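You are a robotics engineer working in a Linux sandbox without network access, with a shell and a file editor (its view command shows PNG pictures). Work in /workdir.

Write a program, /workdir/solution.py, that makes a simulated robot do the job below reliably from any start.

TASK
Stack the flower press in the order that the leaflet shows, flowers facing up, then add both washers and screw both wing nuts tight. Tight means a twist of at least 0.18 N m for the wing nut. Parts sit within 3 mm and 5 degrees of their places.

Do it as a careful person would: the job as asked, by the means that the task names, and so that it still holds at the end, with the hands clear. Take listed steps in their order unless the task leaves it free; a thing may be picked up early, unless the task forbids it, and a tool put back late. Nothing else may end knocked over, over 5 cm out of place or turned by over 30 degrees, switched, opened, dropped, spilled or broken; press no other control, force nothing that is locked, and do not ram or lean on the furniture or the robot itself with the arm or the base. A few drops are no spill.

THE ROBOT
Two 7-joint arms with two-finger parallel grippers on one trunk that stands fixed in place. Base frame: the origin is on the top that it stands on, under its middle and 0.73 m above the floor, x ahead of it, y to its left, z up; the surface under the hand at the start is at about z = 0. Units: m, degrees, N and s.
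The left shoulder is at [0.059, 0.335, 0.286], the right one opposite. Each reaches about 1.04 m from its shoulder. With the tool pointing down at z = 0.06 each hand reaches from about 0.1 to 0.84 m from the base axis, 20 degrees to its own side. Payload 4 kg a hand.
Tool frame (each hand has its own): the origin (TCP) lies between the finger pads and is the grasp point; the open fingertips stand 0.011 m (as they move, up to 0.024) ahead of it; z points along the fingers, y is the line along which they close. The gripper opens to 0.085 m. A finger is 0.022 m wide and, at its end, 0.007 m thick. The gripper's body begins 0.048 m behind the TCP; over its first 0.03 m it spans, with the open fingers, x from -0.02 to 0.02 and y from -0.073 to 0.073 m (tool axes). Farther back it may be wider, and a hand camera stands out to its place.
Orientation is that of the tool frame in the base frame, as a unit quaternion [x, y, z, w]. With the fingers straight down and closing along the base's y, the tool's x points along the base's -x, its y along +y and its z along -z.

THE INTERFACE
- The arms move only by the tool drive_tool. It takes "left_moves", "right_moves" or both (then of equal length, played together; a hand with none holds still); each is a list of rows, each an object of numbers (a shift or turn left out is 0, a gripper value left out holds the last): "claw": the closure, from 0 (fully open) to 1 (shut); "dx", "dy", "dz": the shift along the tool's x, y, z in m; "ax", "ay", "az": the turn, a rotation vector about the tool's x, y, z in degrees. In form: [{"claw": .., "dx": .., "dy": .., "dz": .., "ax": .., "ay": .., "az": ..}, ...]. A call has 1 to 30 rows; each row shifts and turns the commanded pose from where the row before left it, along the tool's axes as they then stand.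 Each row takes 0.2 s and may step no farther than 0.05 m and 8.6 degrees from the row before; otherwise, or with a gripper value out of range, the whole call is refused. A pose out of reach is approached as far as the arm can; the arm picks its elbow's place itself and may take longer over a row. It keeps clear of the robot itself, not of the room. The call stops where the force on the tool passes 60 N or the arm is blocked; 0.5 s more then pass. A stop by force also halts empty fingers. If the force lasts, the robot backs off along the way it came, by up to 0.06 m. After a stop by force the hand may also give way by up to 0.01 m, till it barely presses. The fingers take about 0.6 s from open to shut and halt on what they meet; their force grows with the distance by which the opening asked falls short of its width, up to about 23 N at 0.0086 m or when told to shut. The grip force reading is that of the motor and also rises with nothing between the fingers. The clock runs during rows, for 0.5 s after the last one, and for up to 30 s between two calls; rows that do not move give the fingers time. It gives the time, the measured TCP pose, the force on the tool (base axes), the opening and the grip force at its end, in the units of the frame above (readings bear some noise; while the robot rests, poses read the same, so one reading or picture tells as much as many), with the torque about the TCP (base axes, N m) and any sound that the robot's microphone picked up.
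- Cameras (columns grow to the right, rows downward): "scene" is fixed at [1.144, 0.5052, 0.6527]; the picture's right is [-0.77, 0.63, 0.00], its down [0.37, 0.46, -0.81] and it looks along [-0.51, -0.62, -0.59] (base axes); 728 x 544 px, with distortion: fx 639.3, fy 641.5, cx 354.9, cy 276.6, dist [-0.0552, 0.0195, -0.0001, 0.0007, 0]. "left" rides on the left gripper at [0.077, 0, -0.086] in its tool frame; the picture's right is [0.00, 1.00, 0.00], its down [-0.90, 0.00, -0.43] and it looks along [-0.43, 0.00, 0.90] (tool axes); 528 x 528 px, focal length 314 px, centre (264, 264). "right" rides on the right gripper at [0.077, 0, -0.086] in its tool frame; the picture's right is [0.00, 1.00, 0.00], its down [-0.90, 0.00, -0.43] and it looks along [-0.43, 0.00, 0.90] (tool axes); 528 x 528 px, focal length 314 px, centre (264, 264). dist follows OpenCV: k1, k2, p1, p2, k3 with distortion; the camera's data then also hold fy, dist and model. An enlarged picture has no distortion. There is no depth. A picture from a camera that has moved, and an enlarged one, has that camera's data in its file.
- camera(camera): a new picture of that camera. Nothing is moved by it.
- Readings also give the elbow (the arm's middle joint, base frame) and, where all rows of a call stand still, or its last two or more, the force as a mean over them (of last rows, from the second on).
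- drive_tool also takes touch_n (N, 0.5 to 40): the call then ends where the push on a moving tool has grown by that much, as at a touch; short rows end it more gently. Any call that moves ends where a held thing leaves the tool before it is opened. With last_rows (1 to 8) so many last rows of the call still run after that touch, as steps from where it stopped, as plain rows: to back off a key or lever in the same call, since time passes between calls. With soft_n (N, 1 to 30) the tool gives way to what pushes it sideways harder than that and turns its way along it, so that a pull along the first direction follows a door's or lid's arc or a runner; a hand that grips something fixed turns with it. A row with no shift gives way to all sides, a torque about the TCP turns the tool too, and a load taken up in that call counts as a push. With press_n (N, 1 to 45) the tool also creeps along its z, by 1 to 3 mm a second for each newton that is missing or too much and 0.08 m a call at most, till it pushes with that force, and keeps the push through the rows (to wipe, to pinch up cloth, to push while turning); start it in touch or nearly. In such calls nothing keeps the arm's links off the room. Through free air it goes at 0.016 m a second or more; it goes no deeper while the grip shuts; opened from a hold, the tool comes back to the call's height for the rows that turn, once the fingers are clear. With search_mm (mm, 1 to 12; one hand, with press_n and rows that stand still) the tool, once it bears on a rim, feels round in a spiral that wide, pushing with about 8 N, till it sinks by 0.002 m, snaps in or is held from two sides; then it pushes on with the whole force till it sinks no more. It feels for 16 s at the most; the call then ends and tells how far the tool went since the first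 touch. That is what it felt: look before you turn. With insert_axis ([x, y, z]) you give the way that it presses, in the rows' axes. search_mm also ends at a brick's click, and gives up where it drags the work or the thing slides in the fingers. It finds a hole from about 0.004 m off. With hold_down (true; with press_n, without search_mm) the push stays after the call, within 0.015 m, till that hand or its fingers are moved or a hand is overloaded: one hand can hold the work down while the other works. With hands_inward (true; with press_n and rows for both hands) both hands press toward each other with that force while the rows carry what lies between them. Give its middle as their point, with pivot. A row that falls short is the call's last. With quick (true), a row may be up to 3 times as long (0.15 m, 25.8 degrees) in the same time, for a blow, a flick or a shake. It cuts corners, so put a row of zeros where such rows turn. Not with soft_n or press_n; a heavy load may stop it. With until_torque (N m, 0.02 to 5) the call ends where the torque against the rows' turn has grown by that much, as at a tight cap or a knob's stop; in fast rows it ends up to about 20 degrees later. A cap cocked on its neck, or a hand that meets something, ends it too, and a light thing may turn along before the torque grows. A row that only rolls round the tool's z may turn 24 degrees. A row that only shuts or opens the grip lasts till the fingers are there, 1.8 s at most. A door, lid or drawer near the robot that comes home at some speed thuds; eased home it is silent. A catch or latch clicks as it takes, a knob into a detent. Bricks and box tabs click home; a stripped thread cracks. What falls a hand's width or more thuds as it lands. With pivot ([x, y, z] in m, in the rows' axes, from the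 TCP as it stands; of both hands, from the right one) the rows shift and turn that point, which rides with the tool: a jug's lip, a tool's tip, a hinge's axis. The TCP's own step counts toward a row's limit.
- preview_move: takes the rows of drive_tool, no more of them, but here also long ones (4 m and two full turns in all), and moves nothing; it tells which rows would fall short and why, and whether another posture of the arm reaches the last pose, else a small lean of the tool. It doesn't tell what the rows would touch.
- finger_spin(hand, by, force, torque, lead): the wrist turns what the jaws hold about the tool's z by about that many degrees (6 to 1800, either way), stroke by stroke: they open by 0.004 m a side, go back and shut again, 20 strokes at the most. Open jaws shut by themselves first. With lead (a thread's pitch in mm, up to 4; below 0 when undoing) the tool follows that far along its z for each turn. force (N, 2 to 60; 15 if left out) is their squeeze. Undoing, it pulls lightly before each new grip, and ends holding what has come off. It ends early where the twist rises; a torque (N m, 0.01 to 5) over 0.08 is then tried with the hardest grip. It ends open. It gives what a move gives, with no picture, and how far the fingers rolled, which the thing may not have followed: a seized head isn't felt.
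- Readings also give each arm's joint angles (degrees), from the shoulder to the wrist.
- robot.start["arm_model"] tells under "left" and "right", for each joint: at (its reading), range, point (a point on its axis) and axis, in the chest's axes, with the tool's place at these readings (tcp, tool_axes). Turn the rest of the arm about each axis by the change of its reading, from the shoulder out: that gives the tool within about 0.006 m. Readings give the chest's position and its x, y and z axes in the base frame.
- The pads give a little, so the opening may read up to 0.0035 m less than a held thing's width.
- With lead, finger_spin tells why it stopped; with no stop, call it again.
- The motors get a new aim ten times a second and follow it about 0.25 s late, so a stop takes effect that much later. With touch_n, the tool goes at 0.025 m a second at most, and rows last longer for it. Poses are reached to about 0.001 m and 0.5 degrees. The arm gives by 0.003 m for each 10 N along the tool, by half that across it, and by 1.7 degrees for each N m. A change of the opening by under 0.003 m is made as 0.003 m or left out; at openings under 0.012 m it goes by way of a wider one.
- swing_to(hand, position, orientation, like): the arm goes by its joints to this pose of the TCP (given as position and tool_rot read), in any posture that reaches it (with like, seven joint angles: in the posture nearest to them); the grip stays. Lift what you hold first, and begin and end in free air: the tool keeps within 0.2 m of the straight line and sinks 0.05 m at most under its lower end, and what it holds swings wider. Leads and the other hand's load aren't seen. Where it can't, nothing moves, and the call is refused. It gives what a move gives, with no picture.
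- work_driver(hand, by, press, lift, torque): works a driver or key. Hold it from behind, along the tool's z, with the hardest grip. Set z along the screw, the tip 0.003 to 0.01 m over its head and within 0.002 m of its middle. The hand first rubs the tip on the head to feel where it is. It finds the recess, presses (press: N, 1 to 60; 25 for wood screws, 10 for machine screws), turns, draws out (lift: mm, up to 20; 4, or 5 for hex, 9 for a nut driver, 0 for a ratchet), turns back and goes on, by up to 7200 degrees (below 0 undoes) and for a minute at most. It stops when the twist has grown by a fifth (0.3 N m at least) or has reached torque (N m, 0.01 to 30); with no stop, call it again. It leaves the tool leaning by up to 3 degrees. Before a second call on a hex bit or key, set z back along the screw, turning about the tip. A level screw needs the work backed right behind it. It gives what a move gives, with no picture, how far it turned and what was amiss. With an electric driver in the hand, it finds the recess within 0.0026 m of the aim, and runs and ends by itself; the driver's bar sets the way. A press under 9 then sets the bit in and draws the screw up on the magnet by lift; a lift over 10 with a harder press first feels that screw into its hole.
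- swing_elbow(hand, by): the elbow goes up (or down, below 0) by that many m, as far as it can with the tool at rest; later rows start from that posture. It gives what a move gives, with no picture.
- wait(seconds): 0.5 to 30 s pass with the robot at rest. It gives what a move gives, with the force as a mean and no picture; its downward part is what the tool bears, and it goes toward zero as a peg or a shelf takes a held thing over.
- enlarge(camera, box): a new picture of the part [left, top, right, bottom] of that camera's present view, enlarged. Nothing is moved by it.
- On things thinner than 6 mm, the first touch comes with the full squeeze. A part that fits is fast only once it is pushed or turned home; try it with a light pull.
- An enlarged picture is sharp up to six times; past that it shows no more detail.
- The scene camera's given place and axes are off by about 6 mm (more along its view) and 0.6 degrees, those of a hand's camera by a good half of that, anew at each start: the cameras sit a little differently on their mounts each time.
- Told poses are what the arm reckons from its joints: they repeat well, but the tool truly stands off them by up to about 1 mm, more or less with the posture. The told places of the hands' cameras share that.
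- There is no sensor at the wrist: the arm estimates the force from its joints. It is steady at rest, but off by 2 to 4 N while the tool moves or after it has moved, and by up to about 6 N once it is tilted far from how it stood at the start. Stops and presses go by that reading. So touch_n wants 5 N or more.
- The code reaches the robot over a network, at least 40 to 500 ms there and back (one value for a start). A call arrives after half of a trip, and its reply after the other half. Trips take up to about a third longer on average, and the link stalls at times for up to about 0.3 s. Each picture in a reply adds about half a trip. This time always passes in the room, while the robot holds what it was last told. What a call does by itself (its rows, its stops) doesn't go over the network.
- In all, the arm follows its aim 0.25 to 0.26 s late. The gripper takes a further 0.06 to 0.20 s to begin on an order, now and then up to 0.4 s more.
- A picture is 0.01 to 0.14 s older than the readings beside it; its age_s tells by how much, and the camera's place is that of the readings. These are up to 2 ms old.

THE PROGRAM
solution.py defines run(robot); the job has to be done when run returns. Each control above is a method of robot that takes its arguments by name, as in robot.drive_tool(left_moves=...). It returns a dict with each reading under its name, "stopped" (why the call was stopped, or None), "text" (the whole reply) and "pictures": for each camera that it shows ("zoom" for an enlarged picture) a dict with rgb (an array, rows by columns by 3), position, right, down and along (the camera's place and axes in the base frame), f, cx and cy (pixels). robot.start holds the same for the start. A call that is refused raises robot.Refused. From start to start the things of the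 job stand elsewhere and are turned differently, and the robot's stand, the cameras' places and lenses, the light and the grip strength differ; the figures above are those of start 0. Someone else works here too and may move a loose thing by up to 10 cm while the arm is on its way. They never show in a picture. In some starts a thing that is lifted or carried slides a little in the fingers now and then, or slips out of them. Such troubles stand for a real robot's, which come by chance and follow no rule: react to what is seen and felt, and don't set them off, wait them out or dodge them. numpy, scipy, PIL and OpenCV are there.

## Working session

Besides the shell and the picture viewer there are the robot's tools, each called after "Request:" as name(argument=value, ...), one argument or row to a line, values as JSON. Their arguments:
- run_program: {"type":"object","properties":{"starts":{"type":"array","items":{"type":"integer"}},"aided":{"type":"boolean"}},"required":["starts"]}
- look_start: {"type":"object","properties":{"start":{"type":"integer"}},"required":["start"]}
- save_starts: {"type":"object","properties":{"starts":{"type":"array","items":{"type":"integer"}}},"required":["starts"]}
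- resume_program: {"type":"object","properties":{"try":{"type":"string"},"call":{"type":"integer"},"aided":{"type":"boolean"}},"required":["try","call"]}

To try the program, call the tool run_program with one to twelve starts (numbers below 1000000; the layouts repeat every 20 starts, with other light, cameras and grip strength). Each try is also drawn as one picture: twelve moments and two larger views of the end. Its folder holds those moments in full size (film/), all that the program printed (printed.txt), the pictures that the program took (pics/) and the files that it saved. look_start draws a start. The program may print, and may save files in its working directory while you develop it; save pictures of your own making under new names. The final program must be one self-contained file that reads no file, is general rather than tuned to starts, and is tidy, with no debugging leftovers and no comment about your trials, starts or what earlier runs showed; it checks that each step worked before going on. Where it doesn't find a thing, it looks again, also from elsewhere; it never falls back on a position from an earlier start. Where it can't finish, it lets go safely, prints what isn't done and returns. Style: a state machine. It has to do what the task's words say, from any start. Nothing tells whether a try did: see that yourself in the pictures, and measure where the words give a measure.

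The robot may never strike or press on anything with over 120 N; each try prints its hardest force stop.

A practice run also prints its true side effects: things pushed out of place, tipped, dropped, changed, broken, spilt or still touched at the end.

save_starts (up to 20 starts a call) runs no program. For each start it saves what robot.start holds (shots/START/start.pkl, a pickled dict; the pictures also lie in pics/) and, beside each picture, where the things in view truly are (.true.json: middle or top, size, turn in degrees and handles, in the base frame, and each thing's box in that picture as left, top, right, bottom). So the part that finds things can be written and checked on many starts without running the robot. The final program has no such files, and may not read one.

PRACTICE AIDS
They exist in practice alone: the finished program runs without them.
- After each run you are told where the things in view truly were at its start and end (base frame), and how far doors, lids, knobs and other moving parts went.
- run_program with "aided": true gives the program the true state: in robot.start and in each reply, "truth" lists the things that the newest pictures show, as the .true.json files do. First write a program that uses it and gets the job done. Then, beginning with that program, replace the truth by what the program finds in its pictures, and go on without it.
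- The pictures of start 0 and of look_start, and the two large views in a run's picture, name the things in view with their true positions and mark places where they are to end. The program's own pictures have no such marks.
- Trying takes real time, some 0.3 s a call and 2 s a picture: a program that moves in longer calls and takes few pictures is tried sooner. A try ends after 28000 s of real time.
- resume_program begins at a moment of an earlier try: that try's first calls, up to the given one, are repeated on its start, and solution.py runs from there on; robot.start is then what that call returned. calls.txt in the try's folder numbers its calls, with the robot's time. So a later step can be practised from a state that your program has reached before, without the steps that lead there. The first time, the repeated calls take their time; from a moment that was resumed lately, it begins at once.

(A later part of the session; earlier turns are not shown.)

```bash
cd /workdir && cat dev/p3_parts.py
```

```text
def edge_directions(patch):
    """Cosine and sine of twice each edge's direction, highest on the crest of clear edges."""
    light = log_colour(patch.rgb)
    gx, gy = (cv2.Sobel(light, cv2.CV_32F, *order, scale=0.125) for order in ((1, 0), (0, 1)))
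    xx, xy, yy = (gx * gx).sum(-1), (gx * gy).sum(-1), (gy * gy).sum(-1)
    seen = cv2.erode(patch.seen.astype(np.float32), np.ones((3, 3)))
    weight = seen / (0.6 * (xx + yy) + cv2.GaussianBlur(xx + yy, (0, 0), 3.5) + 0.008 ** 2)
    return (xx - yy) * weight, 2 * xy * weight


def cast_flat(points, eye):
    """Where points appear in the xy plane when seen from the eye."""
    return (eye + (points - eye) * (eye[2] / (eye[2] - points[..., 2:])))[..., :2]


def outline_scores(view, outline, frame, size, pitch):
    """Slide an outline over a region of the frame's xy plane; scores are about 1 where edges bear it out."""
    eye = apply(invert(frame), view.frame[:3, 3])
    flat, ahead = (cast_flat(p, eye) / pitch for p in (outline[0], outline[0] + 1e-4 * outline[2]))
    half = int(np.abs(flat).max()) + 2
    patch = Patch(view, frame, np.add(size, 2 * half * pitch), pitch)
    tx, ty = unit(ahead - flat).T
    score = 0.0
    for field, weights in zip(edge_directions(patch), (ty * ty - tx * tx, -2 * tx * ty)):
        kernel = np.zeros((2 * half + 1, 2 * half + 1), np.float32)
        for corner in itertools.product((0, 1), repeat=2):
            cells = np.floor(flat).astype(int) + corner
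            np.add.at(kernel, tuple((cells + half).T[::-1]), weights * np.prod(1 - np.abs(flat - cells), axis=1))
        score = score + cv2.filter2D(field, -1, kernel / len(flat))
    return patch, score * (np.abs(patch.x) <= size[0] / 2) * (np.abs(patch.y) <= size[1] / 2)


def seek(view, outline, guess, radius, pitch):
    """The place, level with a guess and near it, where an outline fits best, and its score."""
    patch, score = outline_scores(view, outline, level_frame(guess, 0.0), (2 * radius, 2 * radius), pitch)
    peak = np.unravel_index(score.argmax(), score.shape)
    near = np.hypot(patch.x - patch.x[peak], patch.y - patch.y[peak]) < 4 * pitch
    crest = np.maximum(score - 0.7 * score[peak], 1e-9) * near
    return (patch.points * crest[..., None]).sum((0, 1)) / crest.sum(), float(score[peak])


def ring_outline(radius, bore=None):
    """Outline of a flat disc, or of a ring if it has a bore."""
    points, normals = ring(radius, 60)
    if bore:
        rim, outward = ring(bore, 30)
        points, normals = np.vstack([points, rim]), np.vstack([normals, -outward])
    return points, normals, np.cross(UP, normals)


def bolt_outline(toward_eye):
    """A bolt's flat top, the far side of its chamfer and the upper end of its shank."""
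    level = unit(at_height(toward_eye, 0.0))
    rim, outward = ring(BOLT_RADIUS, 90, -BOLT_CHAMFER)
    far = outward @ level < 0
    sideways = np.repeat([np.cross(UP, level), np.cross(level, UP)], 16, axis=0)
    flanks = BOLT_RADIUS * sideways - np.outer(BOLT_CHAMFER + np.tile(np.linspace(0, 0.005, 16), 2), UP)
    parts = [ring_outline(BOLT_FLAT_RADIUS), (rim[far], outward[far], np.cross(UP, outward[far])),
             (flanks, sideways, [UP] * len(flanks))]
    return tuple(np.vstack(part) for part in zip(*parts))


def find_bolt(view, guess, radius):
    """The middle of a bolt's top near a guess, or None."""
    guess = at_height(guess, BOLT_TOP_Z)
    place, score = seek(view, bolt_outline(view.frame[:3, 3] - guess), guess, radius, 0.00012)
    return place if score > 0.48 else None


def bolt_top(press, end):
    return at_height(apply(press, (end * HOLE_X, 0, 0)), BOLT_TOP_Z)


def press_between(tops):
    """Frame of the press, on the board, from its two bolt tops."""
    return level_frame(at_height((tops[0] + tops[1]) / 2, BOARD_Z), bearing(tops[0] - tops[1]))


def fit_mount(sightings, press):
    """Where a hand's camera really sits, from sightings (view, end, pixel) of the bolt tops.

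    Gives the correction to its told place, the frame of the press and the worst miss left.
    """
    spread = np.array(3 * [0.0035] + 3 * [np.radians(0.35)])

    def press_at(numbers):
        return press @ level_frame((numbers[6] / 1000, numbers[7] / 1000, 0.0), numbers[8])

    def misses(numbers):
        errors = []
        for view, end, pixel in sightings:
            view.mount, top = nudge(numbers[:6] * spread), bolt_top(press_at(numbers), end)
            errors += list((view.project(top) - pixel) / view.pixels_per_metre(top))
        return np.array(errors)

    numbers = least_squares(lambda n: np.concatenate([misses(n) / 0.0003, n[:6]]), np.zeros(9)).x
    return nudge(numbers[:6] * spread), press_at(numbers), np.abs(misses(numbers)).max()


WASHER_OUTLINE = ring_outline(WASHER_RADIUS, WASHER_BORE)


def find_washers(view, frame, size, pitch=0.0007):
    """Places of what looks like a washer in a region, the most likely first."""
    patch, score = outline_scores(view, WASHER_OUTLINE, frame, size, pitch)
    return [(float(score[peak]), patch.points[peak]) for peak in best_peaks(score, 0.25, 0.015 / pitch, 4)]


def brassiness(rgb):
    red, green, blue = np.moveaxis(log_colour(rgb), -1, 0)
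    return np.minimum(2 * green - red - blue, red - blue)


def nut_bodies():
    """Corners of the hub and the two wings. The nut's z is its axis, from the hub's foot up; x runs along the wings."""
    hub = np.vstack([ring(HUB_RADIUS, 32, z)[0] for z in (0.0, HUB_HEIGHT)])
    return [hub] + [np.array([(side * x, y, z) for x, z in WING_OUTLINE for y in (-0.0012, 0.0012)]) for side in (1, -1)]


def nut_outline(frame, eye):
    """A wing nut's silhouette in its own frame, as seen from the eye."""
    eye = apply(invert(frame), eye)
    across = np.linalg.svd(eye[None])[2][1:].T

    def flat(points):
        return ((points - eye) @ across / ((points - eye) @ -unit(eye))[..., None] * 1000).astype(np.float32)

    bodies = nut_bodies()
    hulls = [body[cv2.convexHull(flat(body), returnPoints=False)[:, 0]] for body in bodies]
    samples = []
    for hull in hulls:
        others = [flat(other) for other in hulls if other is not hull]
        for a, b in zip(hull, np.roll(hull, -1, axis=0)):
            normal = unit(np.cross(b - a, a - eye))
            normal *= np.sign(normal @ (a - hull.mean(0)))
            count = int(np.ceil(np.linalg.norm(np.cross(b - a, unit(eye))) / 0.0012))
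            for point in a + np.outer((np.arange(count) + 0.5) / count, b - a):
                if all(cv2.pointPolygonTest(other, flat(point + 0.0003 * normal).tolist(), False) < 0 for other in others):
                    samples.append((point, normal, unit(b - a)))
    return tuple(np.array(samples).transpose(1, 0, 2))


def fit_nut(view, frame, spread, reaches=(0.003, 0.0015, 0.0008)):
    support = None
    for reach in reaches:
        outline = nut_outline(frame, view.frame[:3, 3])
        frame, support = fit_outline([view], outline, frame, spread, [reach], brassiness)
    show([view], outline[0], frame, support)
    return frame, share(support)


NUT_STANDING = level_frame((0, 0, 0), 0.0)
NUT_LYING = rigid([[0, 0, 1], [1, 0, 0], [0, 1, 0]], (-HUB_HEIGHT, 0, HUB_RADIUS))


def find_nuts(view, frame, size, pitch=0.0008):
    """Wing nuts that lie or stand on the frame's xy plane: (score, frame of the nut), best first."""
    patch = Patch(view, frame, size, pitch)
    brass = (np.clip((brassiness(patch.rgb) - 0.25) / 0.25, 0, 1) * patch.seen).astype(np.float32)
    found = []
    for peak in best_peaks(cv2.GaussianBlur(brass, (0, 0), 0.008 / pitch), 0.2, 0.025 / pitch, 6):
        middle = level_frame(patch.points[peak], 0.0)
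        eye, half = view.frame[:3, 3] - middle[:3, 3], int(0.045 / pitch)
        near = Patch(view, middle, (0.13, 0.13), pitch)
        blob = np.clip((brassiness(near.rgb) - 0.25) / 0.25, 0, 1).astype(np.float32)
        matches = []
        for rest, yaw in [(NUT_LYING, y) for y in range(0, 360, 8)] + [(NUT_STANDING, y) for y in range(0, 180, 8)]:
            nut = level_frame((0, 0, 0), yaw) @ rest
            shape = np.zeros((2 * half + 1, 2 * half + 1), np.float32)
            for body in nut_bodies():
                corners = (cast_flat(apply(nut, body), eye) / pitch + half) * 16
                cv2.fillConvexPoly(shape, cv2.convexHull(corners.astype(np.int32)), 1.0, shift=4)
            around = cv2.dilate(shape, np.ones((17, 17)))
            common, covered = (cv2.filter2D(blob * near.seen, -1, kernel) for kernel in (shape, around))
            overlap = common / (shape.sum() + covered - common) * (np.hypot(near.x, near.y) < 0.02)
            best = np.unravel_index(overlap.argmax(), overlap.shape)
            matches.append((float(overlap[best]), level_frame(near.points[best], 0.0) @ nut))
        found.append(max(matches, key=lambda match: match[0]))
    return sorted([match for match in found if match[0] > 0.3], key=lambda match: -match[0])
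```

```bash
cd /workdir && cat dev/p4_arm.py
```

```text
# ---------------------------------------------------------------- the arms
#
# A pose is (x, y, z, azimuth, lean). The fingers always close along a level line. The
# azimuth is the side on which the hand's camera stands; a positive lean tips the fingers
# toward that side, which brings the camera on top.

CARRY_Z = 0.112
HIGH_Z = 0.37
FULL_OPENING = 0.085
ARM_REACH = 0.716
JOINT_MARGIN = np.array([10, 10, 10, 6, 10, 6, 14])
ELBOW_SWIVEL = 15.0


def hand_spheres(opening):
    """Spheres (x, y, z, radius) in the tool frame: two for the fingertips, then hand, camera and wrist."""
    pairs = [(0, opening / 2 + 0.003, 0.010, 0.012), (0, 0.012 + 0.39 * opening, -0.035, 0.020),
             (0, 0.041 + 0.13 * opening, -0.065, 0.022), (0.06, 0.028, -0.14, 0.030)]
    single = [(0, 0, -0.105, 0.043), (0, 0, -0.15, 0.045), (0, 0, -0.2, 0.045), (0, 0, -0.25, 0.046),
              (0, 0, -0.31, 0.052), (-0.035, 0, -0.092, 0.024), (0.08, 0, -0.095, 0.024)]
    return np.array([(x, side * y, z, r) for x, y, z, r in pairs for side in (1, -1)] + single)


def tool_axes(azimuth, lean):
    side, a = heading(np.asarray(azimuth, float)), np.radians(np.asarray(lean, float))[..., None]
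    x, z = side * np.cos(a) + UP * np.sin(a), side * np.sin(a) - UP * np.cos(a)
    return np.stack([x, np.cross(z, x), z], axis=-1)


def tool_frame(pose):
    return rigid(tool_axes(pose[3], pose[4]), pose[:3])


def pose_of(frame):
    azimuth = bearing(np.cross(UP, frame[:3, 1]))
    return np.array([*frame[:3, 3], azimuth, np.degrees(np.arctan2(frame[:3, 2] @ heading(azimuth), -frame[2, 2]))])


def pose_with(point_in_tool, place, azimuth, lean=0.0):
    """The pose that brings a point of the tool frame to a place."""
    return np.array([*(place - tool_axes(azimuth, lean) @ point_in_tool), azimuth, lean])


def moved(pose, shift):
    return pose + np.array([*shift, 0.0, 0.0])


def raised(pose, z):
    return moved(pose, UP * (z - pose[2]))


def between(waypoints, stride=0.047, turn=8.3):
    """Poses at even steps along straight lines through the waypoints."""
    poses = [waypoints[0]]
    for a, b in zip(waypoints, waypoints[1:]):
        count = np.ceil(max(np.linalg.norm((b - a)[:3]) / stride, np.linalg.norm((b - a)[3:]) / turn, 1))
        poses += list(np.linspace(a, b, int(count) + 1)[1:])
    return np.array(poses)


class Room:
    """What the arms have to keep clear of."""

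    def __init__(self):
        self.board = self.leaflet = self.press = None

    def to_leaflet(self, points):
        if self.leaflet is None:
            return np.ones(points.shape[:-1])
        x, y, z = np.moveaxis(apply(invert(self.leaflet), points), -1, 0)
        face, top = z * np.cos(LEAFLET_SLOPE) - y * np.sin(LEAFLET_SLOPE), LEAFLET_SIZE[1] * np.sin(LEAFLET_SLOPE)
        return np.max([face, z - top, np.abs(x) - LEAFLET_SIZE[0] / 2, y - 0.2], axis=0)

    def to_work(self, points):
        """Distance to the board with its parts, the bolts, and whatever lies beyond the board's ends."""
        floor = np.full(points.shape[:-1], RAIL_Z + 0.004)
        if self.board is not None:
            along = np.abs(apply(invert(self.board), points)[..., 0])
            floor += np.clip(2 * (along - BOARD_SIZE[0] / 2), 0.0, 0.1)
        room = points[..., 2] - floor
        if self.press is not None:
            local = apply(invert(self.press), points)
            to_bolt = np.hypot(np.abs(local[..., 0]) - HOLE_X, local[..., 1]) - BOLT_RADIUS
            room = np.minimum(room, np.hypot(np.maximum(to_bolt, 0), np.maximum(points[..., 2] - BOLT_TOP_Z, 0)))
        return room


class Arm:
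    """One arm with its gripper and camera."""

    def __init__(self, robot, side, room):
        self.robot, self.side, self.room = robot, side, room
        self.reading = robot.start
        self.outward = 1.0 if side == "left" else -1.0
        model, chest = robot.start["arm_model"][side], np.array(robot.start["chest position"])
        self.shoulder, elbow, wrist = np.array(model["point"])[[1, 3, 5]] + chest
        tcp, axes = model["tcp"] + chest, np.array(model["tool_axes"]).T
        self.lengths = np.linalg.norm([elbow - self.shoulder, wrist - elbow, tcp - wrist], axis=1)
        self.limits = np.array(model["range"], float)
        self.aim = self.frame
        self.camera_in_tool = invert(rigid(axes, self.frame[:3, 3])) @ View(robot.start["pictures"][side]).told
        self.mount = None
        self.parked = False

    # -- readings

    def read(self, name):
        return self.reading[f"{self.side}_{name}"]

    @property
    def frame(self):
        return rigid(Rotation.from_quat(self.read("tool_rot")).as_matrix(), self.read("position"))

    @property
    def pose(self):
        return pose_of(self.frame)

    @property
    def opening(self):
        return self.read("gripper_width")

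    # -- reach

    def _joint_angles(self, elbow, wrist, axes):
        """The turn about each joint's axis, from the axis before it to the one after it."""
        upper, fore, hand = unit(elbow - self.shoulder), unit(wrist - elbow), axes[..., 2]
        up = np.broadcast_to(UP, upper.shape)
        chain = np.stack([np.broadcast_to(heading(0.0), upper.shape), up, unit(np.cross(up, upper)), upper,
                          unit(np.cross(upper, fore)), fore, unit(np.cross(fore, hand)), hand, axes[..., 0]], axis=-2)
        before, axis, after = chain[..., :-2, :], chain[..., 1:-1, :], chain[..., 2:, :]
        turns = np.degrees(np.arctan2((np.cross(before, after) * axis).sum(-1), (before * after).sum(-1)))
        out = self.outward
        return wrap(turns * [-out, 1, out, 1, out, 1, out] + [90 * out, 0, 0, 0, 0, 0, -90 * out])

    def posture(self, poses, swivel=ELBOW_SWIVEL):
        """Joint angles, elbow and wrist for poses, with the elbow swung outward by `swivel`."""
        axes = tool_axes(poses[..., 3], poses[..., 4])
        wrist = poses[..., :3] - self.lengths[2] * axes[..., 2]
        span = np.linalg.norm(wrist - self.shoulder, axis=-1, keepdims=True)
        line = (wrist - self.shoulder) / span
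        ahead = (self.lengths[0] ** 2 - self.lengths[1] ** 2 + span ** 2) / (2 * span)
        top = unit(UP - line[..., 2:] * line)
        sideways = top * np.cos(np.radians(swivel)) + self.outward * np.cross(top, line) * np.sin(np.radians(swivel))
        elbow = self.shoulder + ahead * line + np.sqrt(np.maximum(self.lengths[0] ** 2 - ahead ** 2, 1e-6)) * sideways
        return self._joint_angles(elbow, wrist, axes), elbow, wrist

    def ease(self, poses, opening=FULL_OPENING):
        """How comfortably the arm takes each pose: below 0 it cannot, from 1 on it has room to spare."""
        poses = np.atleast_2d(poses)
        joints, elbow, wrist = self.posture(poses)
        slack = np.minimum(joints - self.limits[:, 0], self.limits[:, 1] - joints) - JOINT_MARGIN
        spheres = hand_spheres(opening)
        hand = poses[:, None, :3] + np.einsum("nij,kj->nki", tool_axes(poses[:, 3], poses[:, 4]), spheres[:, :3])
        links = np.stack([a + t * (b - a) for a, b in ((self.shoulder, elbow), (elbow, wrist))
                          for t in np.linspace(0.25, 1, 6)], axis=1)
        return np.min([slack.min(-1) / 20, (np.abs(joints[:, 5]) - 18) / 20,
                       (ARM_REACH - np.linalg.norm(wrist - self.shoulder, axis=-1)) / 0.03,
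                       ((self.room.to_work(hand) - spheres[:, 3])[:, 2:].min(-1) - 0.002) / 0.012,
                       ((self.room.to_leaflet(hand) - spheres[:, 3]).min(-1) - 0.004) / 0.025,
                       (np.minimum(self.room.to_work(links), self.room.to_leaflet(links)).min(-1) - 0.065) / 0.03], axis=0)

    def route(self, start, goal):
        """Waypoints from one raised pose to another that keep within the joints' ranges and well clear of things."""
        least = min(0.0, *self.ease([start, goal])) - 0.15
        turn = wrap(goal[3] - start[3])
        best, best_cost = None, np.inf
        for azimuth in start[3] + np.array([turn, turn - np.copysign(360, turn)]):
            end = np.array([*goal[:3], azimuth, goal[4]])
            ways = [[]]
            for z, share_of_way, share_of_turn in itertools.product((0.2, HIGH_Z), (0.5, 0.2, 0.8, 0, 1), (0.5, 0, 1)):
                via = raised(start + share_of_way * (end - start), z)
                via[3:] = start[3] + share_of_turn * (azimuth - start[3]), 0.0
                inward = at_height(self.shoulder - via[:3], 0.0)
                via = moved(via, unit(inward) * max(np.linalg.norm(inward) - (0.66 if z < HIGH_Z else 0.57), 0))
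                ways += [[via], [via, raised(end, max(z, end[2]))], [raised(start, max(z, start[2])), via]]
            for way in ways:
                poses = between([start, *way, end])
                if len(poses) >= best_cost:
                    continue
                ease = self.ease(poses)
                sweep = (self.room.to_leaflet(poses[:, :3]) - 0.075) / 0.04
                from_ends = np.minimum(np.arange(len(poses)), np.arange(len(poses))[::-1])
                comfort = np.minimum(ease + 0.15 * from_ends * (from_ends < 4), 1.0)
                cost = len(poses) + 10 * (1 - comfort.min()) + 40 * np.maximum(1 - sweep, 0).max()
                if ease.min() >= least and sweep.min() >= min(0.0, sweep[0], sweep[-1]) - 0.1 and cost < best_cost:
                    best, best_cost = [*way, end], cost
        if best is None:
            raise Setback(f"no clear way for the {self.side} arm")
        return best

    # -- motion

    def _play(self, rows, **options):
        """Run rows; True if they all ran."""
        for first in range(0, len(rows), 30):
            self.reading = self.robot.drive_tool(**{f"{self.side}_moves": rows[first:first + 30]}, **options)
            if self.reading["stopped"]:
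                self.aim = self.frame
                return False
        return True

    def _rows(self, waypoints, stride):
        start = pose_of(self.aim)
        start[3] = waypoints[0][3] + wrap(start[3] - waypoints[0][3])
        rows = []
        for pose in between([start, *waypoints], stride)[1:]:
            frame = tool_frame(pose)
            step = invert(self.aim) @ frame
            numbers = [*step[:3, 3], *Rotation.from_matrix(step[:3, :3]).as_rotvec(degrees=True)]
            rows.append({key: float(n) for key, n in zip(("dx", "dy", "dz", "ax", "ay", "az"), numbers)})
            self.aim = frame
        return rows

    def move(self, pose, stride=0.04, **options):
        """Go straight to a pose nearby; True unless a touch ended the move."""
        self.parked = False
        done = self._play(self._rows([pose], stride), **options)
        if np.linalg.norm(self.frame[:3, 3] - self.aim[:3, 3]) > 0.012:
            self.aim = self.frame
            raise Setback(f"the {self.side} arm fell short")
        return done

    def close_in(self, pose, heights=(0.010, 0.004, 0.0)):
        """Come down to a pose in steps, taking out what the joints' friction leaves over; gives the pose aimed at."""
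        trim = np.zeros(5)
        for height in (*heights, 0.0, 0.0):
            goal = moved(pose, height * UP)
            self.move(goal + trim)
            miss = goal - self.pose
            miss[3] = wrap(miss[3])
            note('close_in',height,miss[:3]*1000,miss[3:])
            if height == 0 and np.linalg.norm(miss[:2]) < 0.00045:
                break
            trim += 0.8 * miss
        return pose_of(self.aim)

    def travel(self, goal):
        """Go to a raised pose by a clear way."""
        start = pose_of(self.aim)
        if start[2] < CARRY_Z - 0.004:
            start = raised(start, CARRY_Z)
            self.move(start)
        self.parked = False
        self._play(self._rows([start, *self.route(start, goal)], 0.047)[1:])
        miss = invert(tool_frame(goal)) @ self.frame
        if np.linalg.norm(miss[:3, 3]) > 0.006 or Rotation.from_matrix(miss[:3, :3]).magnitude() > 0.04:
            self.aim = self.frame
            raise Setback(f"the {self.side} arm fell short")

    def park(self, swing=False):
        """Wait high up at the robot's side, in the posture that the plans assume."""
        if self.parked:
            return
        spot = at_height(self.shoulder + 0.43 * heading(42 * self.outward), HIGH_Z)
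        poses = np.array([(*spot, azimuth, 0.0) for azimuth in range(0, 360, 10)])
        pose = poses[np.abs(self.posture(poses)[0][:, 6] - np.clip(self.read("joint angles")[6], -80, 80)).argmin()]
        joints = self.posture(pose)[0]
        if swing:
            self.move(raised(self.pose, HIGH_Z))
        else:
            self.travel(pose)
        if np.abs(joints - self.read("joint angles")).max() > 45 or gap(self.pose, spot) > 0.02:
            quaternion = Rotation.from_matrix(tool_axes(*pose[3:])).as_quat()
            self.reading = self.robot.swing_to(hand=self.side, position=spot.tolist(), orientation=quaternion.tolist(),
                                               like=joints.tolist())
            self.aim = tool_frame(pose)
            rep(self,'swung')
        self.parked = True

    def roll(self, angle, sink=0.0, step=24.0, **options):
        """Turn about the tool's own axis, clockwise as seen from the wrist; True unless it was stopped."""
        count = int(np.ceil(abs(angle) / step))
        self.aim = self.aim @ level_frame(sink * UP, angle)
        return self._play(count * [{"az": float(angle / count), "dz": float(sink / count)}], **options)

    def open_to(self, opening):
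        self._play([{"claw": float(np.clip(1 - opening / FULL_OPENING, 0, 1))}])

    # -- the camera

    def _view(self, picture):
        view = View(picture, self.mount)
        view.tool = view.told @ invert(self.camera_in_tool)
        inner, tip = self.opening / 2, fingertip_reach(self.opening)
        bodies = [box_corners((-0.022, 0.022), (-0.05, 0.05), (-0.07, -0.046))]
        for side in (1, -1):
            bodies.append(box_corners((-0.013, 0.013), side * np.array([inner - 0.0015, inner + 0.012]), (-0.02, tip + 0.002)))
            bodies.append(np.vstack([box_corners((-0.02, 0.02), side * np.array([inner - 0.002, inner + 0.028]), [tip - 0.03]),
                                     box_corners((-0.02, 0.02), side * np.array([min(inner, 0.015), 0.08]), [-0.06])]))
        for corners in bodies:
            view.hide(apply(view.tool, corners))
        return view

    def look(self):
        return self._view(self.robot.camera(camera=self.side)["pictures"][self.side])

    def look_closely(self, view, points, margin):
        """An enlarged picture of the part of the present view around these points."""
        box = box_around(view, points, margin)
        return self._view(self.robot.enlarge(camera=self.side, box=box)["pictures"]["zoom"])


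def box_around(view, points, margin):
    points = np.atleast_2d(points)
    pixels = view.project(points)
    low, high = pixels.min(0), pixels.max(0)
    half = (high - low) / 2 + margin * view.pixels_per_metre(points.mean(0))
    half = np.clip((half / view.size).max(), 1 / 12, 0.5) * view.size
    centre = np.clip((low + high) / 2, half, view.size - half)
    return [int(round(n)) for n in (*(centre - half), *(centre + half))]
```

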